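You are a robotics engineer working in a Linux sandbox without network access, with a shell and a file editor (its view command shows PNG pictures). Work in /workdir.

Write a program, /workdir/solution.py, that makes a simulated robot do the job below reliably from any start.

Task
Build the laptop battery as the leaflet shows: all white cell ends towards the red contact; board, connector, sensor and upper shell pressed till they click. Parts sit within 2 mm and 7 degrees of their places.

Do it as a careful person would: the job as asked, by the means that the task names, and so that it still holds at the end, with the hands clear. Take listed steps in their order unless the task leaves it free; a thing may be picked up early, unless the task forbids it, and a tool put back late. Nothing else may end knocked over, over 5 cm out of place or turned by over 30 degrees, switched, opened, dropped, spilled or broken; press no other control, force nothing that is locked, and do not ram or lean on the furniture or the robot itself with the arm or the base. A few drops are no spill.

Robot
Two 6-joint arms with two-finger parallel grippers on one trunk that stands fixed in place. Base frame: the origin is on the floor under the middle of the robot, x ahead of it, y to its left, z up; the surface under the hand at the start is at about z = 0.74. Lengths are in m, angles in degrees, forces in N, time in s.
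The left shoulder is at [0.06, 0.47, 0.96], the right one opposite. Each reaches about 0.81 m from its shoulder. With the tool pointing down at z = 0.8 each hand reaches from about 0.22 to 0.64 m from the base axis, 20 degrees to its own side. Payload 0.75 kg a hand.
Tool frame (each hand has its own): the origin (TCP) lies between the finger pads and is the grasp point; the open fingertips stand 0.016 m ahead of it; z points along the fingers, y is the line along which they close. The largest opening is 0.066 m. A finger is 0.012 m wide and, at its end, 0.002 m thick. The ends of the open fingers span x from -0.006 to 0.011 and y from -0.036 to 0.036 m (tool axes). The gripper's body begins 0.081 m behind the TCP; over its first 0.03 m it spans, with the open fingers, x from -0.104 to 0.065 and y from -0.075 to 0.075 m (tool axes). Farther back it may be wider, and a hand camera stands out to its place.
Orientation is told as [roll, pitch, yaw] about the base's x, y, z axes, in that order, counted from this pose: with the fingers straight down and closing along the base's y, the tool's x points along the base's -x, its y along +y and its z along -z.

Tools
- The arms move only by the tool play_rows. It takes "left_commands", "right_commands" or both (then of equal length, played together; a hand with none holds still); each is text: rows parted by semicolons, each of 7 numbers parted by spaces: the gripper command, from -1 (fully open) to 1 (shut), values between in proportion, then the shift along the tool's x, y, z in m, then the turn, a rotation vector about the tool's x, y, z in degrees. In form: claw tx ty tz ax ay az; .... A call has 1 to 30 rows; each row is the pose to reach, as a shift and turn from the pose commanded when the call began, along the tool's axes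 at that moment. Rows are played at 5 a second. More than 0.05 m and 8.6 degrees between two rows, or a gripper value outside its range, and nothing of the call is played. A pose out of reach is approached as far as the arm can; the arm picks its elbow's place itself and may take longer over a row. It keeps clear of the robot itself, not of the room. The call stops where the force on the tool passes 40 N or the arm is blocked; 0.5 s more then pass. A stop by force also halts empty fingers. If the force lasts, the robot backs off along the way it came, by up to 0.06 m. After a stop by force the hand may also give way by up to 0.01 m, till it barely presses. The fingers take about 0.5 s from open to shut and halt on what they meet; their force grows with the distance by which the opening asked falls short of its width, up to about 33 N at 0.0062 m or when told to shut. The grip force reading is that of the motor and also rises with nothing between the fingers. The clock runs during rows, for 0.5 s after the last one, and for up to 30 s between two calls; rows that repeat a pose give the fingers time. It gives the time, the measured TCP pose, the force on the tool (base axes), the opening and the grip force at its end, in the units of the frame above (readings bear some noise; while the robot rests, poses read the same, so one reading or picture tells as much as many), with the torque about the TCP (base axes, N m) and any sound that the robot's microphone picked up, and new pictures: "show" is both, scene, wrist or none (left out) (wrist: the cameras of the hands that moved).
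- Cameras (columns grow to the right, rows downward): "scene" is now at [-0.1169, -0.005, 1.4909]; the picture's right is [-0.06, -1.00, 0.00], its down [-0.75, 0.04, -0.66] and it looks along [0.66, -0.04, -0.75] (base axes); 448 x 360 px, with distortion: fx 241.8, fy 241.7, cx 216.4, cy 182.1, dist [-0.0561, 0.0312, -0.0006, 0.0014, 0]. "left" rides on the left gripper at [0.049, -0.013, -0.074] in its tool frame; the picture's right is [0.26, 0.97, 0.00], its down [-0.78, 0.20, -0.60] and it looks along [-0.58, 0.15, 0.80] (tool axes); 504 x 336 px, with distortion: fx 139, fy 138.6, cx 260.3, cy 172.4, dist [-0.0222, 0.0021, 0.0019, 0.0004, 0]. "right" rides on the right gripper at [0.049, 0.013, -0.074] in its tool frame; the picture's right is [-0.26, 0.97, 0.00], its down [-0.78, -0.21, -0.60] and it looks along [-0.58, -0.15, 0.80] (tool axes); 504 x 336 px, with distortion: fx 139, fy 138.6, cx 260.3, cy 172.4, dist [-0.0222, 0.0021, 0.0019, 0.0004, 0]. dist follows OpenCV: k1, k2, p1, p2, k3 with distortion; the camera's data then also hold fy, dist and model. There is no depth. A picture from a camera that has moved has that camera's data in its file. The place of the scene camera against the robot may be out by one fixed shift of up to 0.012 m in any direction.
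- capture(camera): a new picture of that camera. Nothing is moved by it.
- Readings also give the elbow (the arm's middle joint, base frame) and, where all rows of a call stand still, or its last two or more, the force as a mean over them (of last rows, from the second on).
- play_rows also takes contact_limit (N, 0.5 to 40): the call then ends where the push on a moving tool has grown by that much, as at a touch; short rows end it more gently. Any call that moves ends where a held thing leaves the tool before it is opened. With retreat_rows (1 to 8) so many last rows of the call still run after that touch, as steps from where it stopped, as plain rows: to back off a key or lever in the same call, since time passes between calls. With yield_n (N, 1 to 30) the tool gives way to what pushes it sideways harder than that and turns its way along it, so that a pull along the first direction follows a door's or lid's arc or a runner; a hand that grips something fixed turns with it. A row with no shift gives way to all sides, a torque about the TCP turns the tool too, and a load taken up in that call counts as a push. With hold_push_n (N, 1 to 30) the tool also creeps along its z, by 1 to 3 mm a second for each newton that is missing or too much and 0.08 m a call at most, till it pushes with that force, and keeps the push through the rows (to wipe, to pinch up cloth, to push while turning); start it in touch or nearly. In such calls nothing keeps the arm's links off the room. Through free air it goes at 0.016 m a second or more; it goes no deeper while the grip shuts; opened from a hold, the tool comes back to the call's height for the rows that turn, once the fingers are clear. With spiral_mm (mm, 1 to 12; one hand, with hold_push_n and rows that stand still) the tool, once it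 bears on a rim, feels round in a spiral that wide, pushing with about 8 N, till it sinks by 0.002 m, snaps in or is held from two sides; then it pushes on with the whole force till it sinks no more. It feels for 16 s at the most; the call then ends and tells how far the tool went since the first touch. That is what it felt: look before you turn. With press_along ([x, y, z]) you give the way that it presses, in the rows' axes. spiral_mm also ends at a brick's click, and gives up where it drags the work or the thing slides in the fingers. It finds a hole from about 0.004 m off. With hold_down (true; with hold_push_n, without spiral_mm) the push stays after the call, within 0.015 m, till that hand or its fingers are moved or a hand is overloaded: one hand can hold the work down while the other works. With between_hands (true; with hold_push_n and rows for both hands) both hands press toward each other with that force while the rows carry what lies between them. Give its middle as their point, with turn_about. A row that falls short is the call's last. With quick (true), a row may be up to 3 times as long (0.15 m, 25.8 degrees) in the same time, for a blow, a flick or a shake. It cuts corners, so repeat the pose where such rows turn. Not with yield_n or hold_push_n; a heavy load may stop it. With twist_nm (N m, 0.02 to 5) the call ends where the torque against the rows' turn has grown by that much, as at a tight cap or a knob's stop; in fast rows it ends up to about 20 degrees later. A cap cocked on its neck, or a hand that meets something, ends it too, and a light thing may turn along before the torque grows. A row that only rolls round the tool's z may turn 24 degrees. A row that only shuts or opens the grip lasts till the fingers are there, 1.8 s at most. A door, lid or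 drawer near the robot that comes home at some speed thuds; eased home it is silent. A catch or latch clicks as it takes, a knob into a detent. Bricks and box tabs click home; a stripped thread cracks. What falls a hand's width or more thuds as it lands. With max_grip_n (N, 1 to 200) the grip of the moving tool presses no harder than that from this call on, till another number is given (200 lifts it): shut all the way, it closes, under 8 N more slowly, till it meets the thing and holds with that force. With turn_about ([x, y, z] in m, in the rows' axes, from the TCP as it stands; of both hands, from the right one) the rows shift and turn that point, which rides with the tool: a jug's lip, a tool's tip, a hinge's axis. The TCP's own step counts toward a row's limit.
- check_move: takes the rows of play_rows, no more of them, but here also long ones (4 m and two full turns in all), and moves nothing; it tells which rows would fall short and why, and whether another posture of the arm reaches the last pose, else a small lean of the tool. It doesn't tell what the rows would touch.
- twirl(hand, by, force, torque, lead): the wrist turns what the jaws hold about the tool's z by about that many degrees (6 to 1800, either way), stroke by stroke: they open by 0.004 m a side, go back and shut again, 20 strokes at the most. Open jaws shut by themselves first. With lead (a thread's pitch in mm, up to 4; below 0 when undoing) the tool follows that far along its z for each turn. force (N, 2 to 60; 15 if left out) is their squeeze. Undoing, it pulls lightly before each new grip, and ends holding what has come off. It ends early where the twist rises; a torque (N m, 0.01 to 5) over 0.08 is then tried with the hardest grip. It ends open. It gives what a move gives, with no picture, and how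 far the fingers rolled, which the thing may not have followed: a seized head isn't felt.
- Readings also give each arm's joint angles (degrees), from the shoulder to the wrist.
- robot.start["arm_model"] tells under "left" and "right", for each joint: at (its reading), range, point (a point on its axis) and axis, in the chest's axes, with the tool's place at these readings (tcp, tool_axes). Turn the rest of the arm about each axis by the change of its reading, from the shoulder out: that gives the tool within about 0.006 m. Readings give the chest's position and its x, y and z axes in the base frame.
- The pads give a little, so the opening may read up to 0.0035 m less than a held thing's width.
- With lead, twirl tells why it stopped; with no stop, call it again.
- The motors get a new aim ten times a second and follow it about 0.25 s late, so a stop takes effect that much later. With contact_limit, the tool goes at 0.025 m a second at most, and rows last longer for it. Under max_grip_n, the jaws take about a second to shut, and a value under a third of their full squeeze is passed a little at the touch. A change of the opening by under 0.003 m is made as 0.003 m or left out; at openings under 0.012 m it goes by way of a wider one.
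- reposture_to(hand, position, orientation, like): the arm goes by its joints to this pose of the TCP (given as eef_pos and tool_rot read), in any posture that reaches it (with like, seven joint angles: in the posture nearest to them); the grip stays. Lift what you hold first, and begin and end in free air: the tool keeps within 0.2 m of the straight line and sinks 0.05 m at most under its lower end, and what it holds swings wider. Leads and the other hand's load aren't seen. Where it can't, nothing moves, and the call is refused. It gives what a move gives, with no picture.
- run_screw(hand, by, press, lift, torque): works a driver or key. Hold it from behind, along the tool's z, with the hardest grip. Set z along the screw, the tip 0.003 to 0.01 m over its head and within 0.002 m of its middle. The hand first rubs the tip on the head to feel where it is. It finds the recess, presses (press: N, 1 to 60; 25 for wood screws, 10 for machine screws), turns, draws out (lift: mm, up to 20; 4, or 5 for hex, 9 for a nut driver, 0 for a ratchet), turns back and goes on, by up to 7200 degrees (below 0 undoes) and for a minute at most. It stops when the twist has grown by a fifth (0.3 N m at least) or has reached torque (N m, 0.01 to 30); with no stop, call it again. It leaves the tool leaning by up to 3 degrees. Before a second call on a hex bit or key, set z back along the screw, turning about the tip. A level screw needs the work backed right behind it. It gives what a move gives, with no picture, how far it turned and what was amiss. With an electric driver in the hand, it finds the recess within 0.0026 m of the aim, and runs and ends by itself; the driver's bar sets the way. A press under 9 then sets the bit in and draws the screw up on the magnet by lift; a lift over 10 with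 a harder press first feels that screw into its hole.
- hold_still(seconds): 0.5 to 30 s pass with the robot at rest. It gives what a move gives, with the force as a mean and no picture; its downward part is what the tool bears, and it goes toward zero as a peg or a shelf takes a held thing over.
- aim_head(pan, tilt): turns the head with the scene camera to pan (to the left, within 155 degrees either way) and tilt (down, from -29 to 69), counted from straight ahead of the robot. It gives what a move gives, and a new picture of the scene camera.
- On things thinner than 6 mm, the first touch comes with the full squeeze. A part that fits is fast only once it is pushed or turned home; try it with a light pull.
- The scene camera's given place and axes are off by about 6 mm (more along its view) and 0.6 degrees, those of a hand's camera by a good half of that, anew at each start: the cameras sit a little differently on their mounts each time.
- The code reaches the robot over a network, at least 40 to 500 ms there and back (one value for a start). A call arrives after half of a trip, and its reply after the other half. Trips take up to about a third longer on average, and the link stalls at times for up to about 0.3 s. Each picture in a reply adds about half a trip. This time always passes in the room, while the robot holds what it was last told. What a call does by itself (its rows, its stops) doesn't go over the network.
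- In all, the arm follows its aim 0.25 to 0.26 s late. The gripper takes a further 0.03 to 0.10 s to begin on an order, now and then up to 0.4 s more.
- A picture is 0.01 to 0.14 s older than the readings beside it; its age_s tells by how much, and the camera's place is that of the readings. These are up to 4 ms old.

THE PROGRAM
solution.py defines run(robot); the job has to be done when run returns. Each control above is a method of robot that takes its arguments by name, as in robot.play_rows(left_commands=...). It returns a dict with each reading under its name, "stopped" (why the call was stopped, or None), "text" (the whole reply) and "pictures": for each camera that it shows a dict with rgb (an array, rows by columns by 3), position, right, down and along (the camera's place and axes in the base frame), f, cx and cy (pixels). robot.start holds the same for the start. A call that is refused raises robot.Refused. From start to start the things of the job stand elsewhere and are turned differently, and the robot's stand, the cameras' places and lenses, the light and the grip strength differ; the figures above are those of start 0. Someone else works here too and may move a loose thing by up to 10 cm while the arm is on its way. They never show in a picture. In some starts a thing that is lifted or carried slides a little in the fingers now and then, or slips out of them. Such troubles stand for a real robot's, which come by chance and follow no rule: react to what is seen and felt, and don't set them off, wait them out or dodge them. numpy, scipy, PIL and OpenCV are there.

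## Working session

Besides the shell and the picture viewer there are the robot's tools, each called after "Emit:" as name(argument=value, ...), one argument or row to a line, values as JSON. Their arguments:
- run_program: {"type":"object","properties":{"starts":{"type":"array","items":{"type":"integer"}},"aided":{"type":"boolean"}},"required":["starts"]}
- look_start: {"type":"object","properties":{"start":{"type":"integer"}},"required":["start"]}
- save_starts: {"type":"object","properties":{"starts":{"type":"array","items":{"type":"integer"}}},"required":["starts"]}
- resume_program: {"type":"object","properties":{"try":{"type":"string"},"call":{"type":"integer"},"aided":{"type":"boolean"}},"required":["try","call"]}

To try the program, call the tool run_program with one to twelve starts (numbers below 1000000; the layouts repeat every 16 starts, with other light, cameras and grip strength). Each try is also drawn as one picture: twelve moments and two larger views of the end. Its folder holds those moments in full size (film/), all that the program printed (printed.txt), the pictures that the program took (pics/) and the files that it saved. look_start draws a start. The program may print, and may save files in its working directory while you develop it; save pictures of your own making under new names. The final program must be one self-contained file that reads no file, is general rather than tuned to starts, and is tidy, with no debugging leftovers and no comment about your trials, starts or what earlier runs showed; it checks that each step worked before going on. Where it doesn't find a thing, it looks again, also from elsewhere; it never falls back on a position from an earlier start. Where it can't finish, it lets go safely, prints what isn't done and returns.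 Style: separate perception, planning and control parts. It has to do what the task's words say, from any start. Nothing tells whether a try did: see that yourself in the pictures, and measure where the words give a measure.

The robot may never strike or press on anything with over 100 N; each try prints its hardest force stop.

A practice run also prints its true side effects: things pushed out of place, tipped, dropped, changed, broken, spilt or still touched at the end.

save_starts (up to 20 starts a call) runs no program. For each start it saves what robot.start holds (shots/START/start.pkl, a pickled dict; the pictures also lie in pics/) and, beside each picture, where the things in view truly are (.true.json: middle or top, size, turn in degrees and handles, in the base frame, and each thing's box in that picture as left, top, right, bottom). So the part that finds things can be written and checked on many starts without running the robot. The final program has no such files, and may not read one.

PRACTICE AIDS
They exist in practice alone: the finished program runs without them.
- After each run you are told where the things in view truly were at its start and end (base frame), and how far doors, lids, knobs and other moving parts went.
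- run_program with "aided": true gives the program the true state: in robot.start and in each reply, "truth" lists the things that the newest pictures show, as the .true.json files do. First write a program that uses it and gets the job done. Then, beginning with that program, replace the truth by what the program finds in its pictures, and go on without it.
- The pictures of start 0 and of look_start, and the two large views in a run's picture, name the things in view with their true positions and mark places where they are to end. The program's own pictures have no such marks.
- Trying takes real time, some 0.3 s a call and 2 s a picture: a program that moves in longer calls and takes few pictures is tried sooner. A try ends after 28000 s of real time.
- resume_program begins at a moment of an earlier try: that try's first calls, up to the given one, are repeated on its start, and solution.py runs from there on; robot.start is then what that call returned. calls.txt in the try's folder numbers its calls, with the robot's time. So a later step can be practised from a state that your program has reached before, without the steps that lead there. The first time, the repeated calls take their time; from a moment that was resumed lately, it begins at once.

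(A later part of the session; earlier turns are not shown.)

View /workdir/v/m0.png

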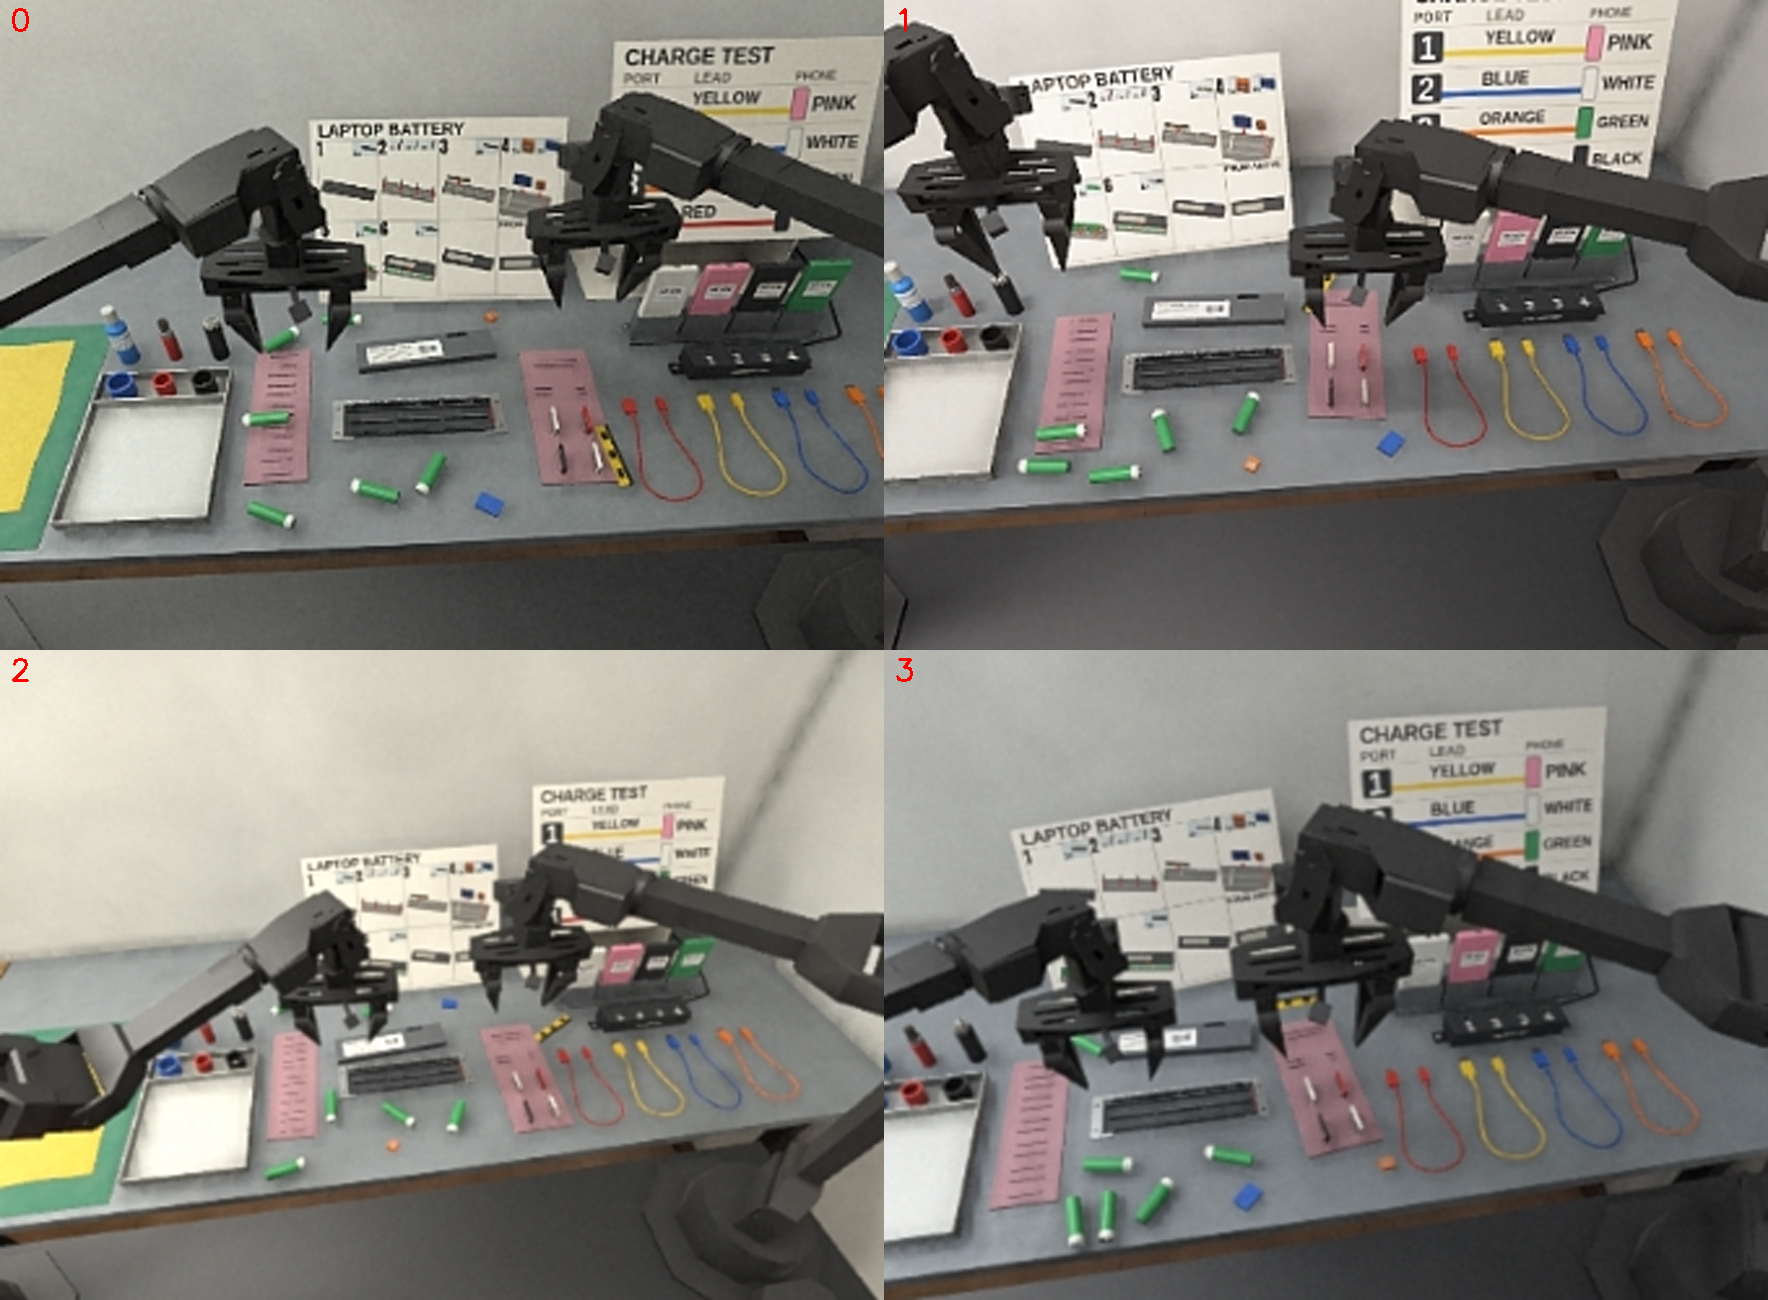

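View /workdir/v/m1.png

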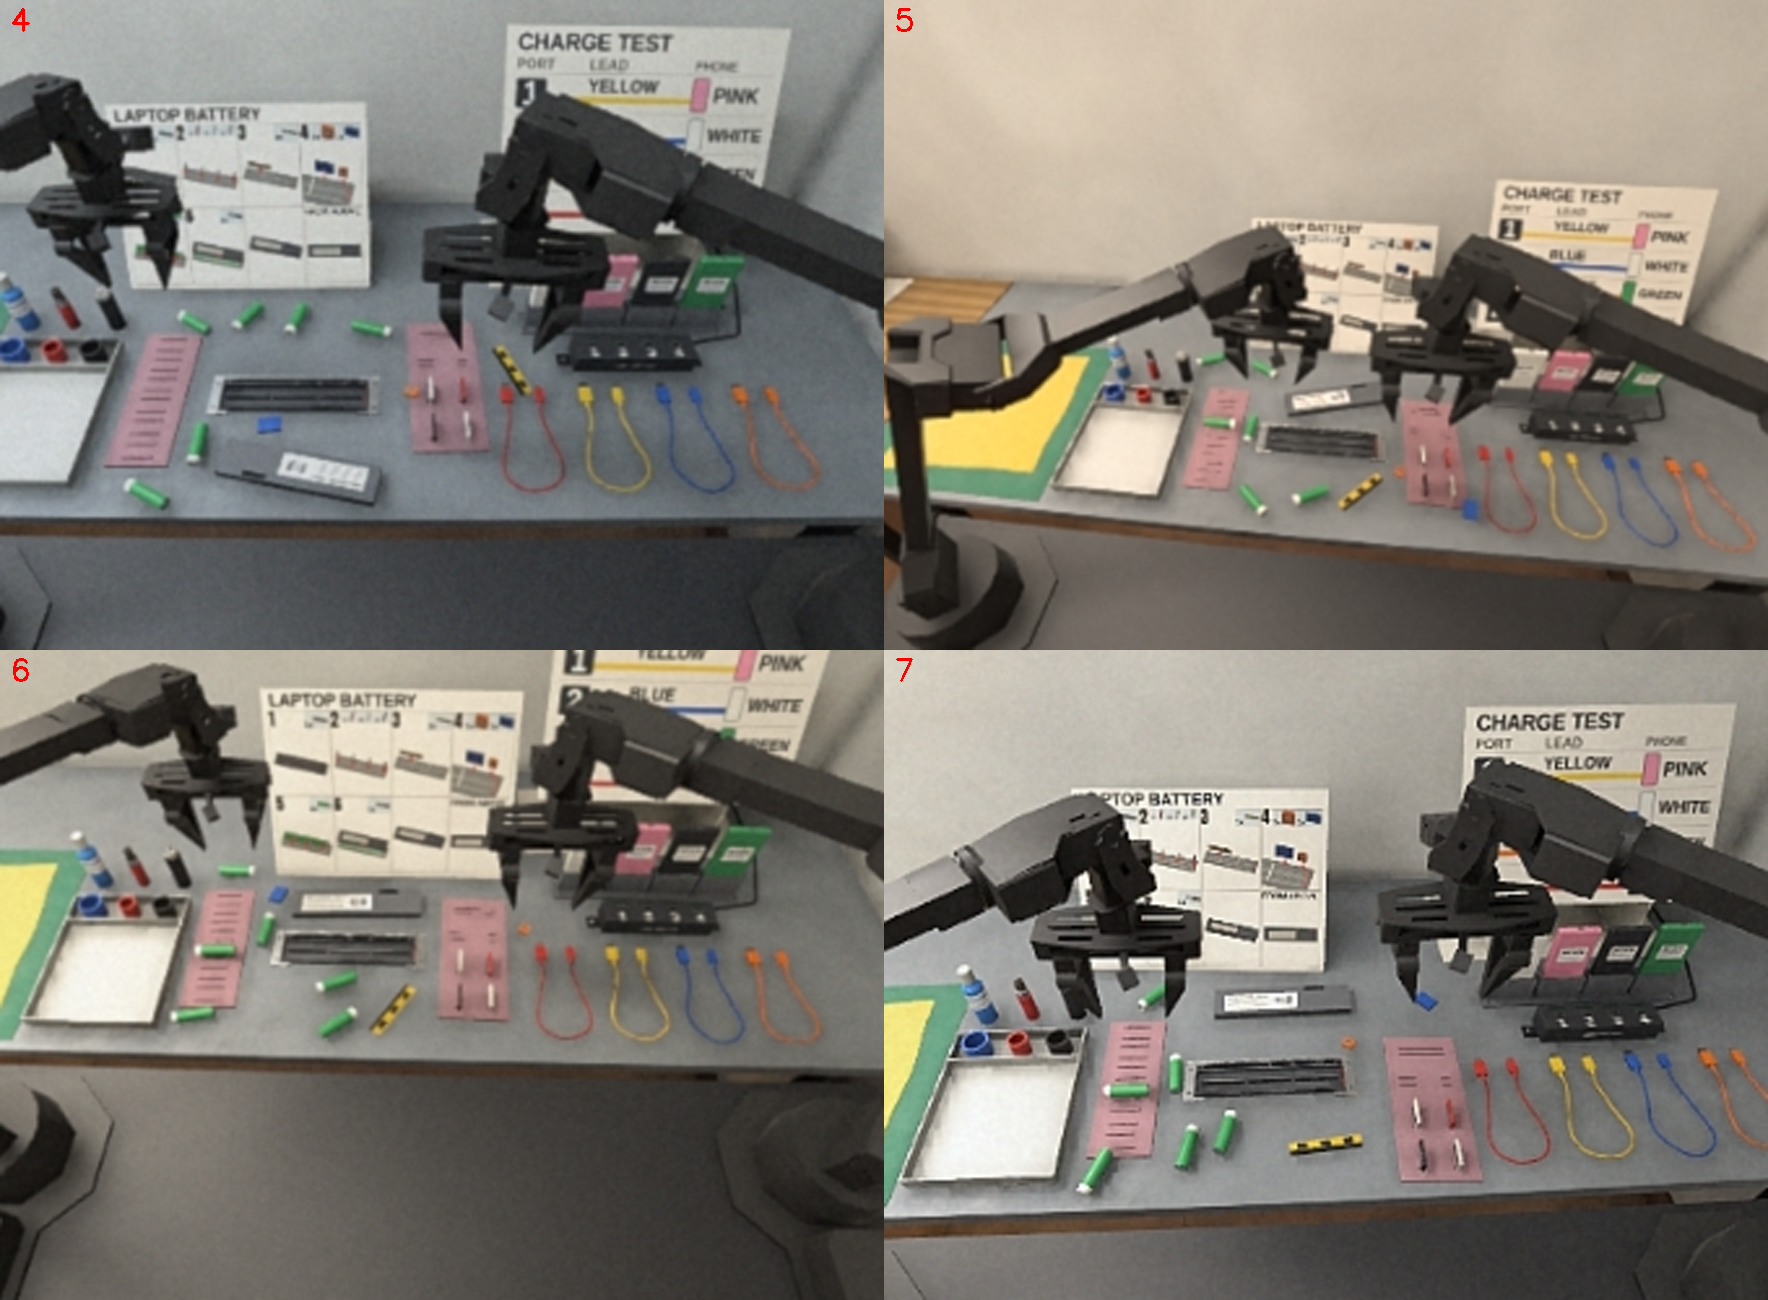

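```bash
cd /workdir; python3 - <<'E'
import json
for s in range(16):
    T={}
    for c in ['scene','left','right']:
        for t in json.load(open(f'/workdir/shots/{s}/pics/000_{c}.true.json'))['things']:
            T[(t['name'],tuple(t.get('centre',t.get('top',[]))))]=t
    print('---',s)
    out=[]
    for k in sorted(T):
        t=T[k]
        if 'contact' in t['name'] and 'rest' not in t['name']: continue
        if 'yaw' not in t or t['name'] not in ('battery cell','control board','connector','heat sensor','upper battery shell','contact rest'): 
            if s<4: print('   ',{a:b for a,b in t.items() if a!='box'})
            continue
        c=t['centre']
        out.append(f"{t['name'].split()[-1]}({c[0]*1000:.0f},{c[1]*1000:.0f},{c[2]*1000:.0f};{t['yaw']:.0f},{t['tilt']})")
    print('  ',' '.join(out))
E
```

```text
--- 0
    {'name': 'wide red plug', 'centre': [0.45, -0.36, 0.744], 'size': [0.017, 0.009, 0.043], 'yaw': -90.0, 'tilt': 90, 'foot_top_z': [0.74, 0.749]}
   cell(295,164,749;-115,0) cell(324,27,749;70,0) cell(345,-50,749;151,0) cell(450,186,755;93,0) cell(614,176,752;-45,9) cell(659,77,749;-94,0) connector(298,-125,743;-122,90) rest(447,-262,745;-92,0) board(363,-311,749;-174,93) sensor(658,-179,743;39,90) shell(581,-60,747;-84,0)
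--- 1
    {'name': 'red lead', 'centre': [0.352, -0.285, 0.742], 'corners': [[0.3, -0.254, 0.742], [0.302, -0.317, 0.742], [0.432, -0.31, 0.744], [0.43, -0.26, 0.744]], 'top_z': 0.744}
   cell(280,186,749;-87,0) cell(300,281,749;85,0) cell(342,123,749;15,0) cell(348,262,755;-88,0) cell(362,9,749;-24,0) cell(652,174,749;-104,0) connector(300,-188,743;-46,90) rest(472,-148,745;-97,0) board(592,-121,749;-30,93) sensor(283,4,743;-120,90) shell(563,52,747;-93,0)
--- 2
    {'name': 'cell rest', 'centre': [0.467, 0.124, 0.745], 'size': [0.09, 0.25, 0.01], 'yaw': -91.0, 'tilt': 0, 'foot_top_z': [0.74, 0.75]}
    {'name': 'lower battery shell', 'centre': [0.448, -0.09, 0.746], 'size': [0.224, 0.056, 0.012], 'yaw': -90.0, 'tilt': 0, 'foot_top_z': [0.74, 0.751]}
   cell(282,135,749;-77,0) cell(340,-167,749;152,0) cell(361,-65,749;-135,0) cell(394,55,749;179,0) cell(628,-53,749;-88,0) cell(666,144,749;116,84) connector(631,-213,743;-105,90) board(528,-418,743;120,93) sensor(304,-48,743;49,90) shell(533,-71,747;-86,0)
--- 3
    {'name': 'cell rest', 'centre': [0.448, 0.27, 0.745], 'size': [0.09, 0.25, 0.01], 'yaw': -90.0, 'tilt': 0, 'foot_top_z': [0.74, 0.75]}
    {'name': 'lower battery shell', 'centre': [0.448, 0.06, 0.746], 'size': [0.224, 0.056, 0.012], 'yaw': -90.0, 'tilt': 0, 'foot_top_z': [0.74, 0.751]}
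   cell(287,200,749;-171,0) cell(288,158,749;178,0) cell(301,98,749;-38,0) cell(353,-4,749;69,0) cell(364,160,749;-99,0) cell(591,201,749;49,180) connector(291,-22,743;-45,90) board(638,-129,743;-87,93) sensor(311,-214,743;-175,90) shell(578,53,747;-93,0)
--- 4
   cell(278,340,749;63,0) cell(358,288,749;-180,0) cell(583,48,749;-107,0) cell(595,343,749;56,3) cell(605,174,749;164,0) cell(610,256,749;149,0) connector(396,191,743;-84,90) board(501,-174,743;22,93) sensor(452,-16,749;162,90) shell(316,140,747;78,0)
--- 5
   cell(303,125,749;-135,0) cell(324,24,749;117,0) cell(462,156,749;174,0) cell(468,220,755;-90,0) cell(638,151,749;-122,0) cell(658,283,749;115,180) connector(322,-261,748;171,88) board(344,-68,743;135,93) sensor(393,-142,743;67,90) shell(565,-16,747;-74,0)
--- 6
   cell(304,116,749;-51,0) cell(312,343,749;102,0) cell(379,125,749;114,0) cell(433,329,755;92,0) cell(483,254,749;-6,0) cell(623,329,749;-92,137) connector(571,247,743;-17,90) board(334,32,743;-33,93) sensor(502,-187,743;65,90) shell(549,103,747;-88,0)
--- 7
   cell(298,246,752;156,6) cell(332,126,749;-13,0) cell(355,74,749;-16,0) cell(428,220,755;90,0) cell(460,151,749;4,0) cell(626,199,749;137,0) connector(598,-253,743;-139,90) rest(392,-220,745;-93,0) board(331,-64,743;95,93) sensor(512,-115,743;153,90) shell(603,-14,747;-89,0)
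--- 8
   cell(287,70,749;110,0) cell(311,-14,749;157,0) cell(335,210,755;6,0) cell(338,116,754;70,9) cell(465,104,749;-180,143) cell(623,219,749;1,0) connector(328,-145,743;-117,90) board(310,-278,743;168,93) sensor(619,-171,743;-116,90) shell(566,-20,747;90,0)
--- 9
   cell(372,184,755;-90,0) cell(399,-36,749;-122,0) cell(408,63,749;162,0) cell(418,-136,749;-64,0) cell(654,164,749;131,0) cell(662,82,749;6,0) connector(338,57,743;146,90) board(658,-239,743;60,93) sensor(398,-384,743;179,90) shell(661,-62,747;-80,0)
--- 10
   cell(326,247,749;51,0) cell(376,98,749;21,0) cell(388,153,749;-167,0) cell(411,194,749;174,0) cell(436,-35,749;94,0) cell(438,270,755;90,0) connector(351,-9,743;-1,90) rest(503,-163,745;-92,0) board(339,-100,743;-86,93) sensor(361,41,743;-45,90) shell(630,49,747;-88,0)
--- 11
   cell(331,295,749;178,0) cell(355,105,749;2,0) cell(400,-10,749;124,0) cell(437,101,749;-84,0) cell(644,218,752;153,7) cell(710,329,749;96,0) connector(423,174,743;65,90) rest(493,-151,745;-98,0) board(645,-131,747;-139,89) sensor(355,-279,743;-1,90) shell(592,62,747;-92,0)
--- 12
   cell(274,142,749;-80,0) cell(297,-8,749;89,0) cell(329,69,749;-151,0) cell(453,116,755;118,2) cell(508,170,755;-90,0) cell(673,179,749;-157,0) connector(342,-195,747;46,82) rest(435,-250,745;-81,0) board(359,-41,743;111,93) sensor(596,-219,743;26,90) shell(566,-26,747;-101,0)
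--- 13
   cell(305,39,749;136,0) cell(308,223,749;-148,147) cell(310,-64,749;128,0) cell(374,-3,749;101,0) cell(409,126,755;-28,0) cell(585,98,749;179,0) connector(611,-255,748;47,101) board(535,-208,749;127,97) sensor(384,-74,743;-68,90) shell(563,-40,747;-90,0)
--- 14
   cell(286,164,749;-166,0) cell(288,329,749;25,0) cell(320,97,749;-83,0) cell(361,233,749;80,0) cell(430,297,755;99,6) cell(622,315,749;45,0) connector(374,39,743;-47,90) board(507,-223,743;29,93) shell(578,119,747;-102,0)
--- 15
   cell(339,125,749;-105,0) cell(348,14,749;-37,0) cell(451,232,755;39,0) cell(508,284,755;99,0) cell(593,313,749;-45,0) cell(613,223,749;-93,0) connector(283,-25,743;5,90) rest(431,-150,745;-88,0) board(481,-281,746;-103,71) sensor(345,-61,743;100,90) shell(554,60,747;93,0)
```

View /workdir/v/m2.png

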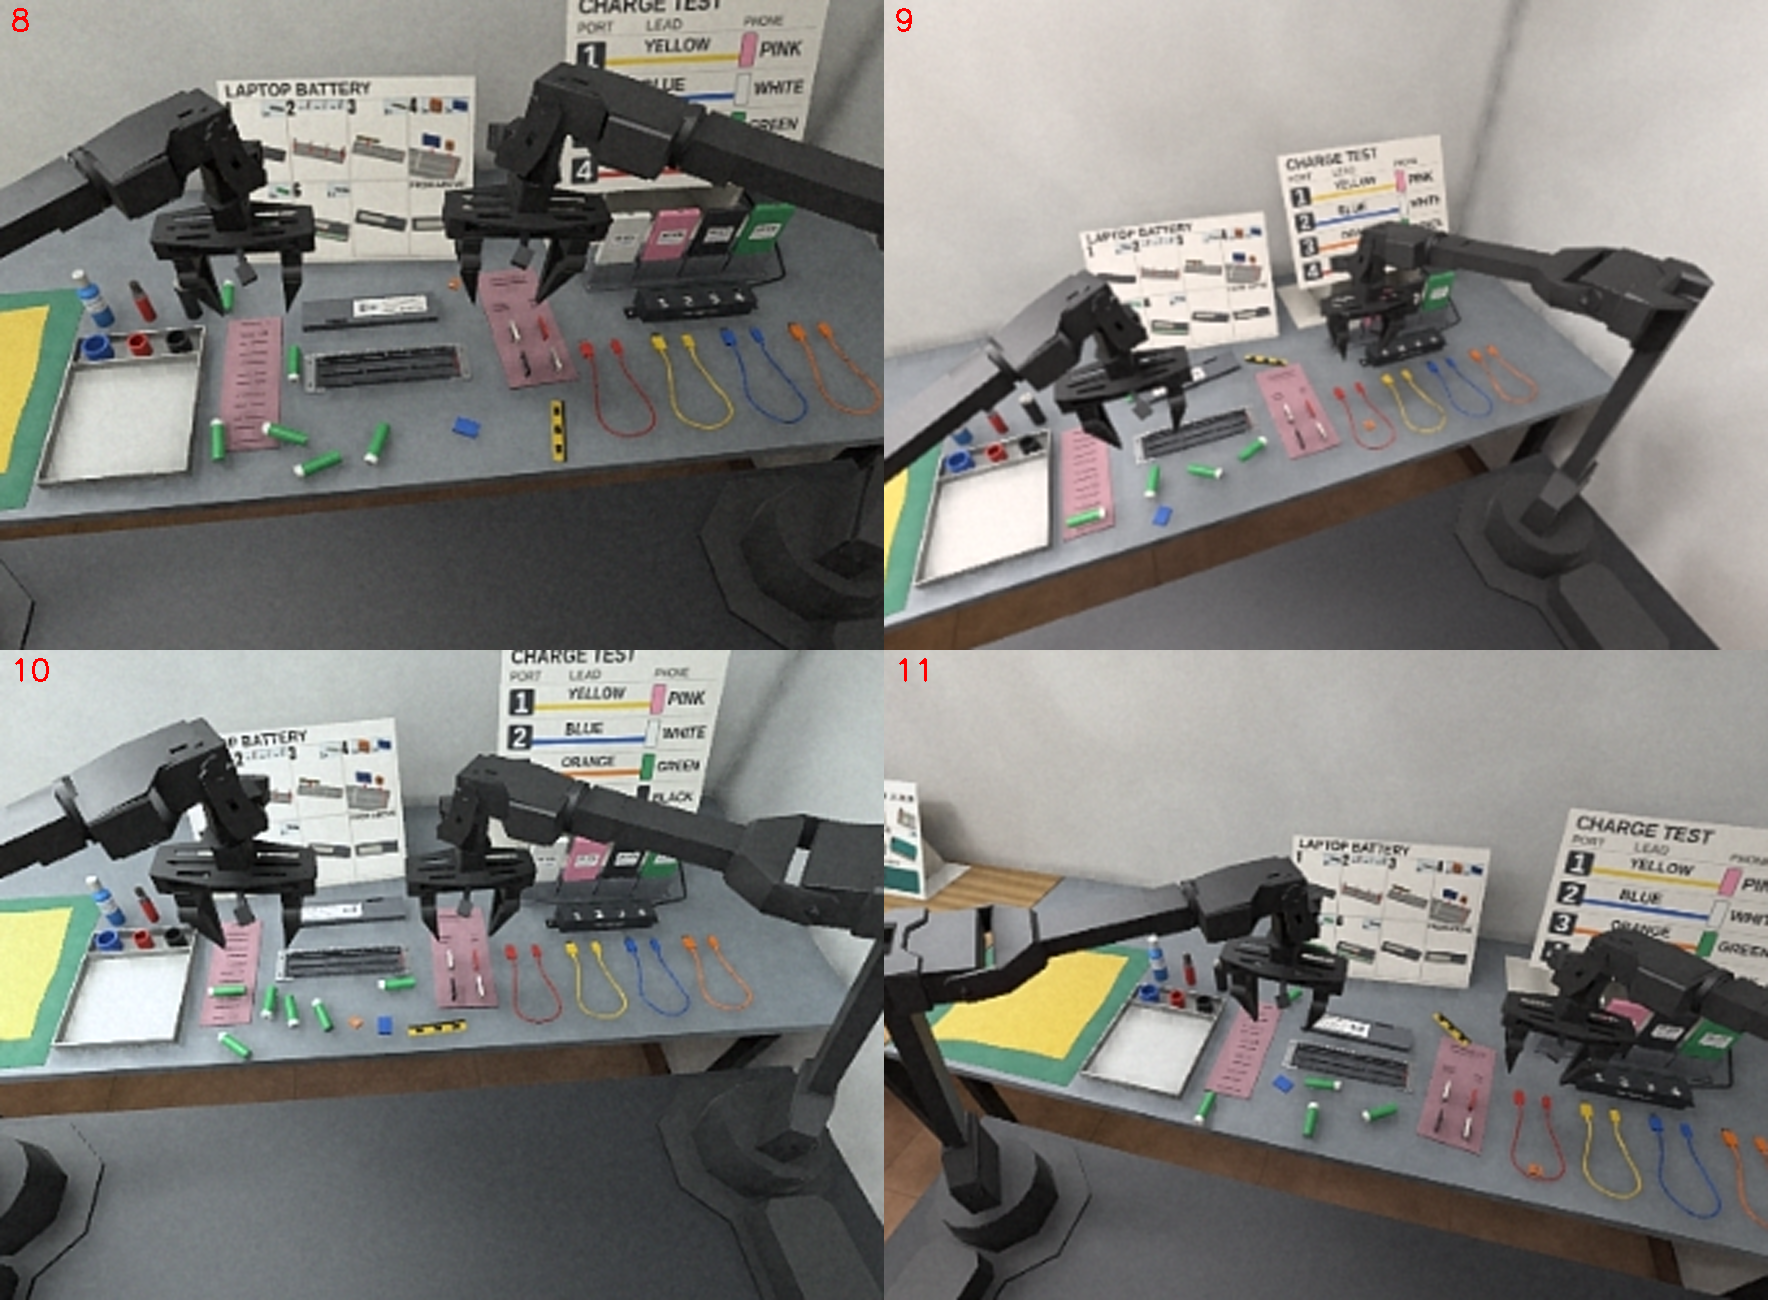

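View /workdir/v/m3.png

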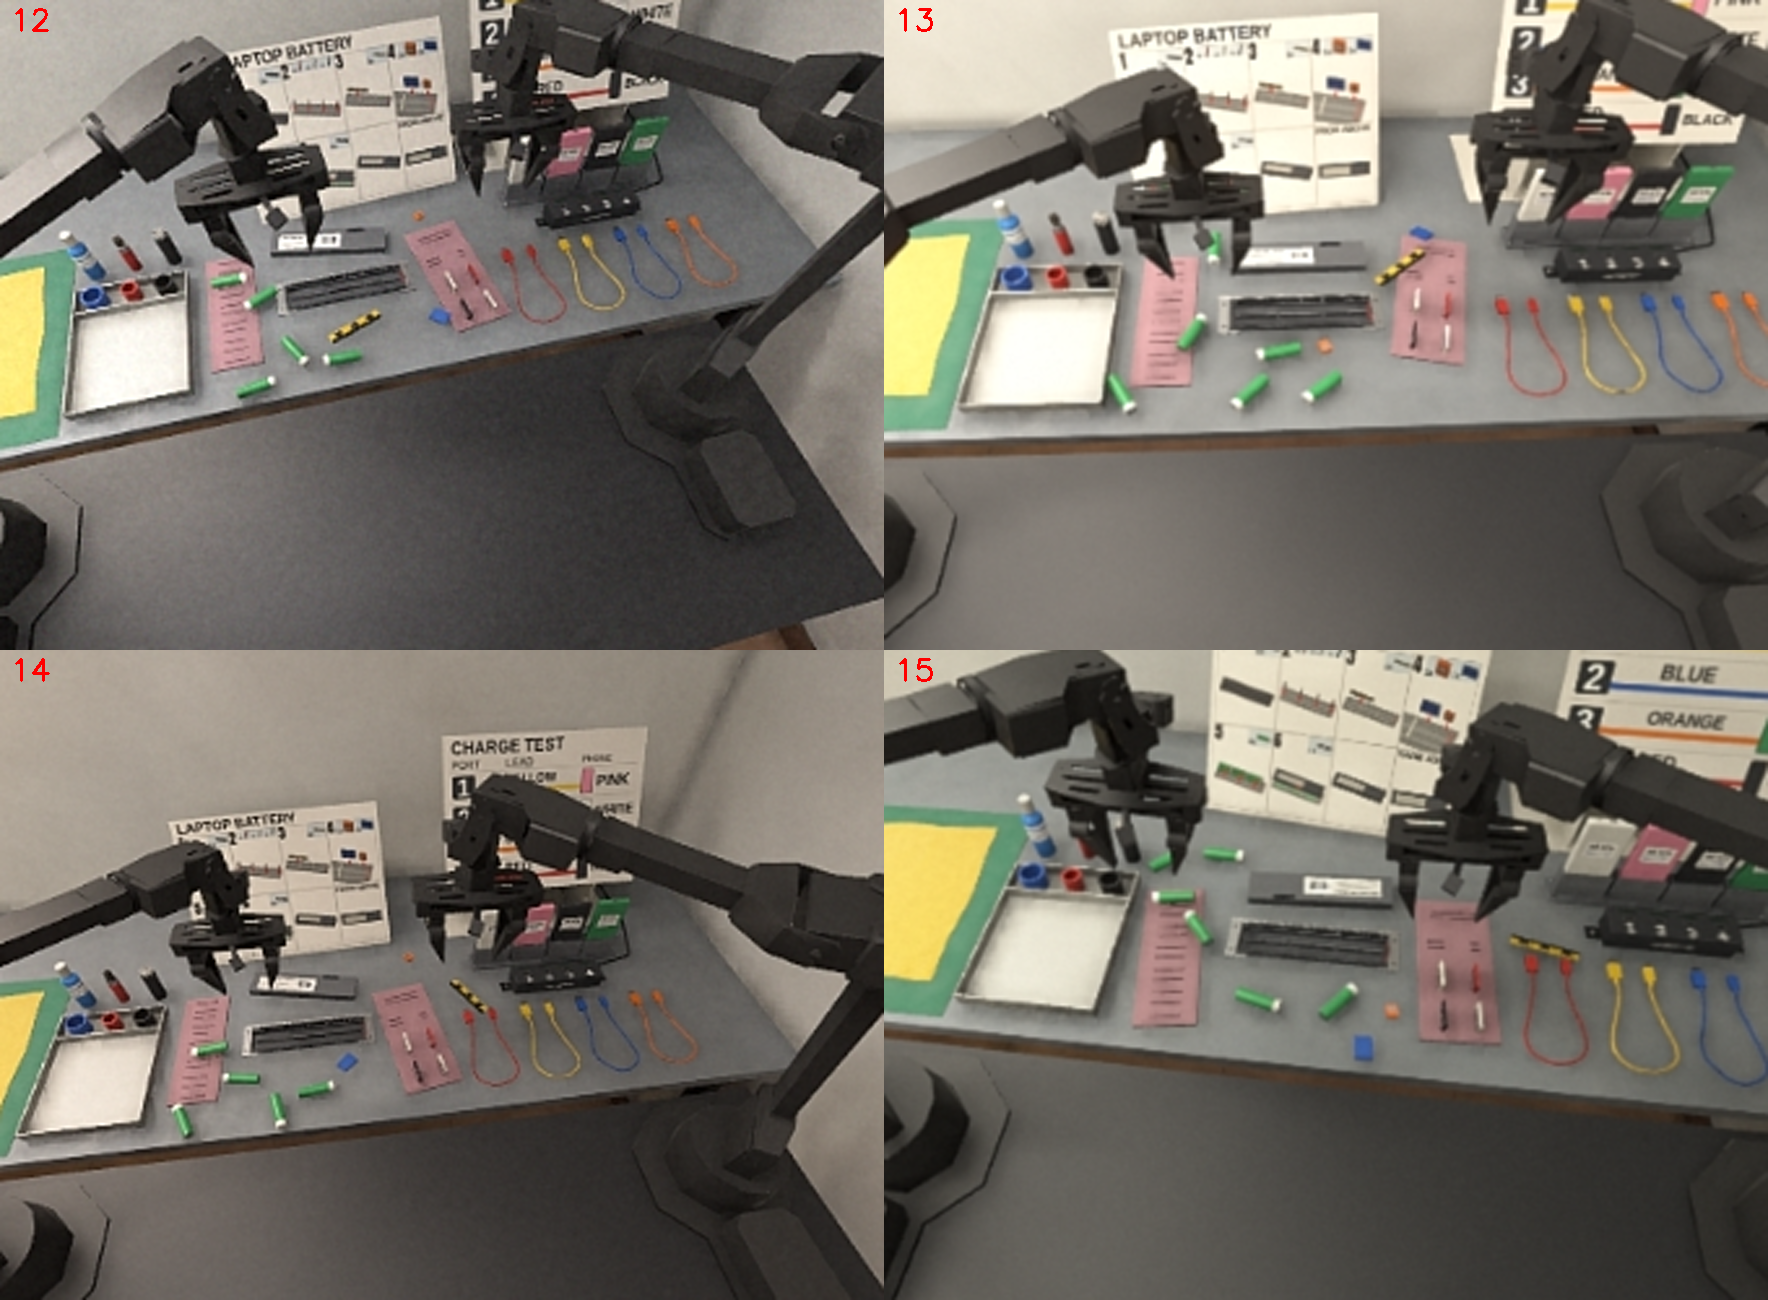

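```bash
cd /workdir; python3 -c "
import cv2
im=cv2.imread('runs/002_start1/pics/000_scene.png')
cv2.imwrite('v/a.png',cv2.resize(im[100:300],None,fx=3.5,fy=3.5,interpolation=cv2.INTER_CUBIC))
"; grep -h -o '"name": "[a-z ]*"' shots/*/pics/*.true.json | sort | uniq -c; python3 - <<'E'
import json
for s in range(16):
    for c in ['scene','left','right']:
        for t in json.load(open(f'/workdir/shots/{s}/pics/000_{c}.true.json'))['things']:
            if t['name'] in('lower battery shell',) or 'jig' in t['name'] or 'nest' in t['name'] or 'leaflet' in t['name']: print(s,c,t)
E
```

```text
    288 "name": "battery cell"
     96 "name": "bridge contact"
     30 "name": "cell rest"
     48 "name": "connector"
     21 "name": "contact rest"
     48 "name": "control board"
     45 "name": "heat sensor"
     24 "name": "lower battery shell"
     48 "name": "minus contact"
     48 "name": "plus contact"
     18 "name": "red lead"
     48 "name": "upper battery shell"
      6 "name": "wide red plug"
2 scene {'name': 'lower battery shell', 'centre': [0.448, -0.09, 0.746], 'size': [0.224, 0.056, 0.012], 'yaw': -90.0, 'tilt': 0, 'foot_top_z': [0.74, 0.751], 'box': [193, 196, 239, 211]}
2 left {'name': 'lower battery shell', 'centre': [0.448, -0.09, 0.746], 'size': [0.224, 0.056, 0.012], 'yaw': -90.0, 'tilt': 0, 'foot_top_z': [0.74, 0.751], 'box': [154, 106, 257, 150]}
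2 right {'name': 'lower battery shell', 'centre': [0.448, -0.09, 0.746], 'size': [0.224, 0.056, 0.012], 'yaw': -90.0, 'tilt': 0, 'foot_top_z': [0.74, 0.751], 'box': [283, 100, 379, 143]}
3 scene {'name': 'lower battery shell', 'centre': [0.448, 0.06, 0.746], 'size': [0.224, 0.056, 0.012], 'yaw': -90.0, 'tilt': 0, 'foot_top_z': [0.74, 0.751], 'box': [144, 206, 204, 226]}
3 left {'name': 'lower battery shell', 'centre': [0.448, 0.06, 0.746], 'size': [0.224, 0.056, 0.012], 'yaw': -90.0, 'tilt': 0, 'foot_top_z': [0.74, 0.751], 'box': [178, 123, 277, 169]}
3 right {'name': 'lower battery shell', 'centre': [0.448, 0.06, 0.746], 'size': [0.224, 0.056, 0.012], 'yaw': -90.0, 'tilt': 0, 'foot_top_z': [0.74, 0.751], 'box': [289, 140, 317, 161]}
4 scene {'name': 'lower battery shell', 'centre': [0.448, 0.16, 0.746], 'size': [0.224, 0.056, 0.012], 'yaw': -90.0, 'tilt': 0, 'foot_top_z': [0.74, 0.751], 'box': [144, 185, 202, 198]}
4 left {'name': 'lower battery shell', 'centre': [0.448, 0.16, 0.746], 'size': [0.224, 0.056, 0.012], 'yaw': -90.0, 'tilt': 0, 'foot_top_z': [0.74, 0.751], 'box': [152, 90, 250, 134]}
4 right {'name': 'lower battery shell', 'centre': [0.448, 0.16, 0.746], 'size': [0.224, 0.056, 0.012], 'yaw': -90.0, 'tilt': 0, 'foot_top_z': [0.74, 0.751], 'box': [331, 112, 397, 135]}
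5 scene {'name': 'lower battery shell', 'centre': [0.448, 0.01, 0.746], 'size': [0.224, 0.056, 0.012], 'yaw': -90.0, 'tilt': 0, 'foot_top_z': [0.74, 0.751], 'box': [206, 204, 251, 216]}
5 left {'name': 'lower battery shell', 'centre': [0.448, 0.01, 0.746], 'size': [0.224, 0.056, 0.012], 'yaw': -90.0, 'tilt': 0, 'foot_top_z': [0.74, 0.751], 'box': [170, 99, 261, 139]}
5 right {'name': 'lower battery shell', 'centre': [0.448, 0.01, 0.746], 'size': [0.224, 0.056, 0.012], 'yaw': -90.0, 'tilt': 0, 'foot_top_z': [0.74, 0.751], 'box': [273, 138, 345, 168]}
6 scene {'name': 'lower battery shell', 'centre': [0.448, 0.11, 0.746], 'size': [0.224, 0.056, 0.012], 'yaw': -90.0, 'tilt': 0, 'foot_top_z': [0.74, 0.751], 'box': [167, 149, 220, 162]}
6 left {'name': 'lower battery shell', 'centre': [0.448, 0.11, 0.746], 'size': [0.224, 0.056, 0.012], 'yaw': -90.0, 'tilt': 0, 'foot_top_z': [0.74, 0.751], 'box': [112, 33, 249, 109]}
6 right {'name': 'lower battery shell', 'centre': [0.448, 0.11, 0.746], 'size': [0.224, 0.056, 0.012], 'yaw': -90.0, 'tilt': 0, 'foot_top_z': [0.74, 0.751], 'box': [362, 107, 433, 125]}
8 scene {'name': 'lower battery shell', 'centre': [0.448, -0.04, 0.746], 'size': [0.224, 0.056, 0.012], 'yaw': -90.0, 'tilt': 0, 'foot_top_z': [0.74, 0.751], 'box': [181, 173, 238, 190]}
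8 left {'name': 'lower battery shell', 'centre': [0.448, -0.04, 0.746], 'size': [0.224, 0.056, 0.012], 'yaw': -90.0, 'tilt': 0, 'foot_top_z': [0.74, 0.751], 'box': [144, 107, 240, 151]}
8 right {'name': 'lower battery shell', 'centre': [0.448, -0.04, 0.746], 'size': [0.224, 0.056, 0.012], 'yaw': -90.0, 'tilt': 0, 'foot_top_z': [0.74, 0.751], 'box': [266, 123, 343, 164]}
13 scene {'name': 'lower battery shell', 'centre': [0.448, -0.04, 0.746], 'size': [0.224, 0.056, 0.012], 'yaw': -90.0, 'tilt': 0, 'foot_top_z': [0.74, 0.751], 'box': [193, 153, 249, 167]}
13 left {'name': 'lower battery shell', 'centre': [0.448, -0.04, 0.746], 'size': [0.224, 0.056, 0.012], 'yaw': -90.0, 'tilt': 0, 'foot_top_z': [0.74, 0.751], 'box': [143, 111, 246, 162]}
13 right {'name': 'lower battery shell', 'centre': [0.448, -0.04, 0.746], 'size': [0.224, 0.056, 0.012], 'yaw': -90.0, 'tilt': 0, 'foot_top_z': [0.74, 0.751], 'box': [308, 95, 403, 135]}
14 scene {'name': 'lower battery shell', 'centre': [0.448, 0.11, 0.746], 'size': [0.224, 0.056, 0.012], 'yaw': -90.0, 'tilt': 0, 'foot_top_z': [0.74, 0.751], 'box': [156, 181, 201, 195]}
14 left {'name': 'lower battery shell', 'centre': [0.448, 0.11, 0.746], 'size': [0.224, 0.056, 0.012], 'yaw': -90.0, 'tilt': 0, 'foot_top_z': [0.74, 0.751], 'box': [169, 102, 278, 154]}
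14 right {'name': 'lower battery shell', 'centre': [0.448, 0.11, 0.746], 'size': [0.224, 0.056, 0.012], 'yaw': -90.0, 'tilt': 0, 'foot_top_z': [0.74, 0.751], 'box': [316, 100, 404, 140]}
```

View /workdir/v/a.png

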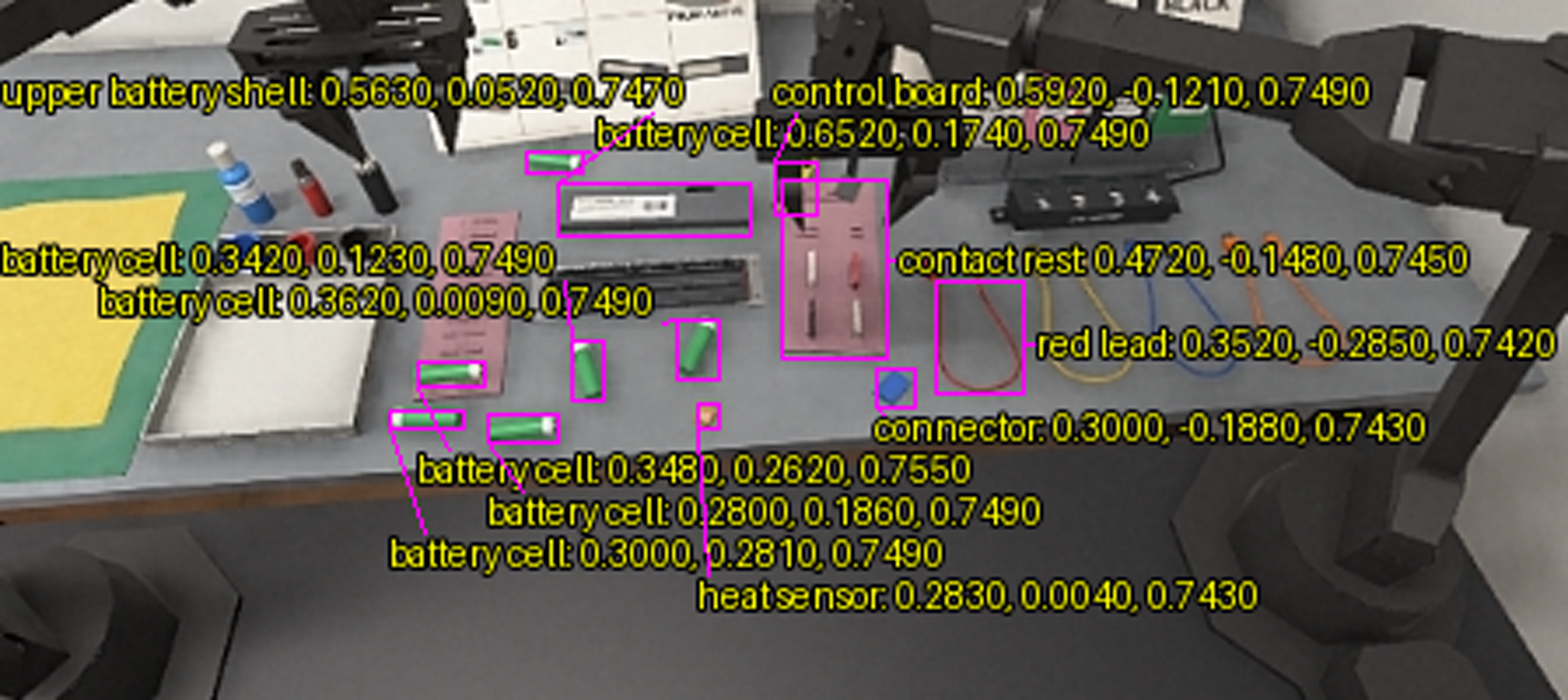

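```bash
mkdir -p /workdir/dev && cd /workdir/dev && cat > base.py <<'E'
import numpy as np, cv2, pickle, time, os
from scipy.spatial.transform import Rotation as Rot
R0=np.diag([-1.,1,-1])
def rpy2R(r): return Rot.from_euler('xyz',r,degrees=True).as_matrix()@R0
def R2rpy(R): return Rot.from_matrix(R@R0).as_euler('xyz',degrees=True)
def camR(p): return np.array([p['right'],p['down'],p['along']],float).T
def project(p,P):
    P=np.atleast_2d(P); q=(P-np.array(p['position']))@camR(p)
    x,y=q[:,0]/q[:,2],q[:,1]/q[:,2]; k1,k2,p1,p2,k3=p['dist']; r2=x*x+y*y
    s=1+k1*r2+k2*r2*r2+k3*r2**3
    return np.c_[p['f']*(x*s+2*p1*x*y+p2*(r2+2*x*x))+p['cx'],p['fy']*(y*s+p1*(r2+2*y*y)+2*p2*x*y)+p['cy']]
def rays(p,uv):
    K=np.array([[p['f'],0,p['cx']],[0,p['fy'],p['cy']],[0,0,1]])
    n=cv2.undistortPointsIter(np.array(uv,float).reshape(-1,1,2),K,np.array(p['dist'],float),None,None,(3,40,1e-9)).reshape(-1,2)
    return np.c_[n,np.ones(len(n))]@camR(p).T
def onplane(p,uv,z):
    d=rays(p,uv); o=np.array(p['position']); return o+d*((z-o[2])/d[:,2])[:,None]
class Arm:
    def __init__(s,robot,side):
        s.r=robot; s.side=side; s.read(robot.start); s.cp=s.p.copy(); s.cR=s.R.copy(); s.g=-1; s.log=[]
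    def read(s,o):
        s.o=o; s.p=np.array(o[s.side+'_eef_pos']); s.R=rpy2R(o[s.side+'_tool_rot']); s.F=np.array(o[s.side+'_wrist_force']); s.gap=o[s.side+'_finger_gap']; s.q=np.array(o[s.side+'_joint angles'])
    def go(s,p=None,R=None,g=None,step=0.04,astep=8,hold=0,**kw):
        p=s.cp if p is None else np.array(p,float); R=s.cR if R is None else R
        if g is not None: s.g=g
        while True:
            d=s.cR.T@(p-s.cp); w=Rot.from_matrix(s.cR.T@R).as_rotvec(degrees=True)
            n=max(1,int(np.ceil(max(np.linalg.norm(d)/step,np.linalg.norm(w)/astep))))
            m=min(n,30-hold)
            fr=[(i+1)/n for i in range(m)]+[m/n]*hold
            rows=';'.join('%.3f %.5f %.5f %.5f %.3f %.3f %.3f'%(s.g,*(d*f),*(w*f)) for f in fr)
            o=s.r.play_rows(**{s.side+'_commands':rows},**kw)
            s.cp=s.cp+s.cR@d*fr[-1]; s.cR=s.cR@Rot.from_rotvec(w*fr[-1],degrees=True).as_matrix()
            s.read(o)
            if m==n or o['stopped']: return o
    def rep(s,tag=''):
        e=(s.p-s.cp)*1000; w=Rot.from_matrix(s.R@s.cR.T).as_rotvec(degrees=True)
        print(tag,s.side,'t',s.o['t'],'p',np.round(s.p*1000,1),'err',np.round(e,1),'rot',np.round(w,1),'F',s.F,'gap',s.gap,'q',s.q,s.o['stopped'] or '')
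E
cd /workdir; python3 - <<'E'
import sys; sys.path.insert(0,'dev')
from base import *
p=pickle.load(open('shots/0/start.pkl','rb'))['pictures']['scene']
print(onplane(p,[[130+315/6,70+520/6],[130+885/6,70+510/6],[130+345/6,70+835/6],[130+750/6,70+815/6],[130+352/6,70+745/6],[130+738/6,70+725/6]],0.74))
for x in (0.75,0.8):
  d=rays(p,[[130+293/6,70+97/6],[130+890/6,70+90/6]]); print(p['position']+d*((x-p['position'][0])/d[:,0])[:,None])
E
cat > dev/e1.py <<'E'
def run(robot):
    print(os.getcwd(), os.listdir('.'), os.path.exists('/workdir/dev'), os.cpu_count())
    print([a for a in dir(robot) if not a.startswith('_')])
    L=Arm(robot,'left'); R=Arm(robot,'right')
    L.go([0.33,0.3,1.03]); L.rep()
    print(L.o['text'])
    D=[]
    def shot(A,tag):
        o=robot.capture(camera=A.side); D.append((tag,o)); A.rep(tag)
        return o
    for y in (0.05,-0.06,-0.17):
        for z in (0.95,0.86):
            R.go([0.66,y,z],rpy2R([0,-55,0]),hold=2); o=shot(R,'leaf')
    print(o['text'], o.keys())
    R.go([0.5,-0.1,0.95],rpy2R([0,0,0]),hold=2)
    for y in (-0.14,-0.06,0.02):
        R.go([0.485,y,0.80],rpy2R([0,0,0]),hold=2); shot(R,'shell')
        R.go([0.485,y,0.785],rpy2R([0,20,0]),hold=2); shot(R,'shell')
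    R.go([0.45,-0.1,0.85],rpy2R([0,0,0]),hold=2)
    for y in (-0.14,-0.06,0.02):
        R.go([0.445,y+0.04,0.785],rpy2R([0,0,90]),hold=2); shot(R,'shell')
    R.go([0.42,-0.2,0.85],rpy2R([0,0,0]),hold=2)
    R.go([0.39,-0.29,0.80],rpy2R([0,0,0]),hold=2); shot(R,'board')
    R.go([0.38,-0.29,0.80],rpy2R([0,0,-90]),hold=2); shot(R,'board')
    R.go([0.38,-0.29,0.83],rpy2R([0,0,0]),hold=2)
    R.go([0.31,-0.125,0.83],rpy2R([0,0,0]),hold=2)
    R.go([0.31,-0.125,0.775],rpy2R([0,0,0]),hold=2); shot(R,'conn')
    R.go([0.31,-0.125,0.85],rpy2R([0,0,0]),hold=2)
    R.go([0.60,-0.1,0.85],rpy2R([0,0,0]),hold=2)
    R.go([0.60,-0.07,0.80],rpy2R([0,0,0]),hold=2); shot(R,'upper')
    R.go([0.65,-0.18,0.78],rpy2R([0,-10,0]),hold=2); shot(R,'sensor')
    R.go([0.4,-0.3,1.0],rpy2R([0,0,0]),hold=2)
    pickle.dump(D,open('D.pkl','wb'))
E
cat dev/base.py dev/e1.py > solution.py
```

```text
[[ 0.71130587  0.104677    0.74      ]
 [ 0.69857425 -0.3330761   0.74      ]
 [ 0.41662226  0.07480697  0.74      ]
 [ 0.41789809 -0.18245208  0.74      ]
 [ 0.48919238  0.07180858  0.74      ]
 [ 0.49207249 -0.18631074  0.74      ]]
[[ 0.75        0.08742067  1.05922289]
 [ 0.75       -0.28912485  1.0536642 ]]
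[[ 0.8         0.0927512   1.03432514]
 [ 0.8        -0.30551226  1.02844585]]
```

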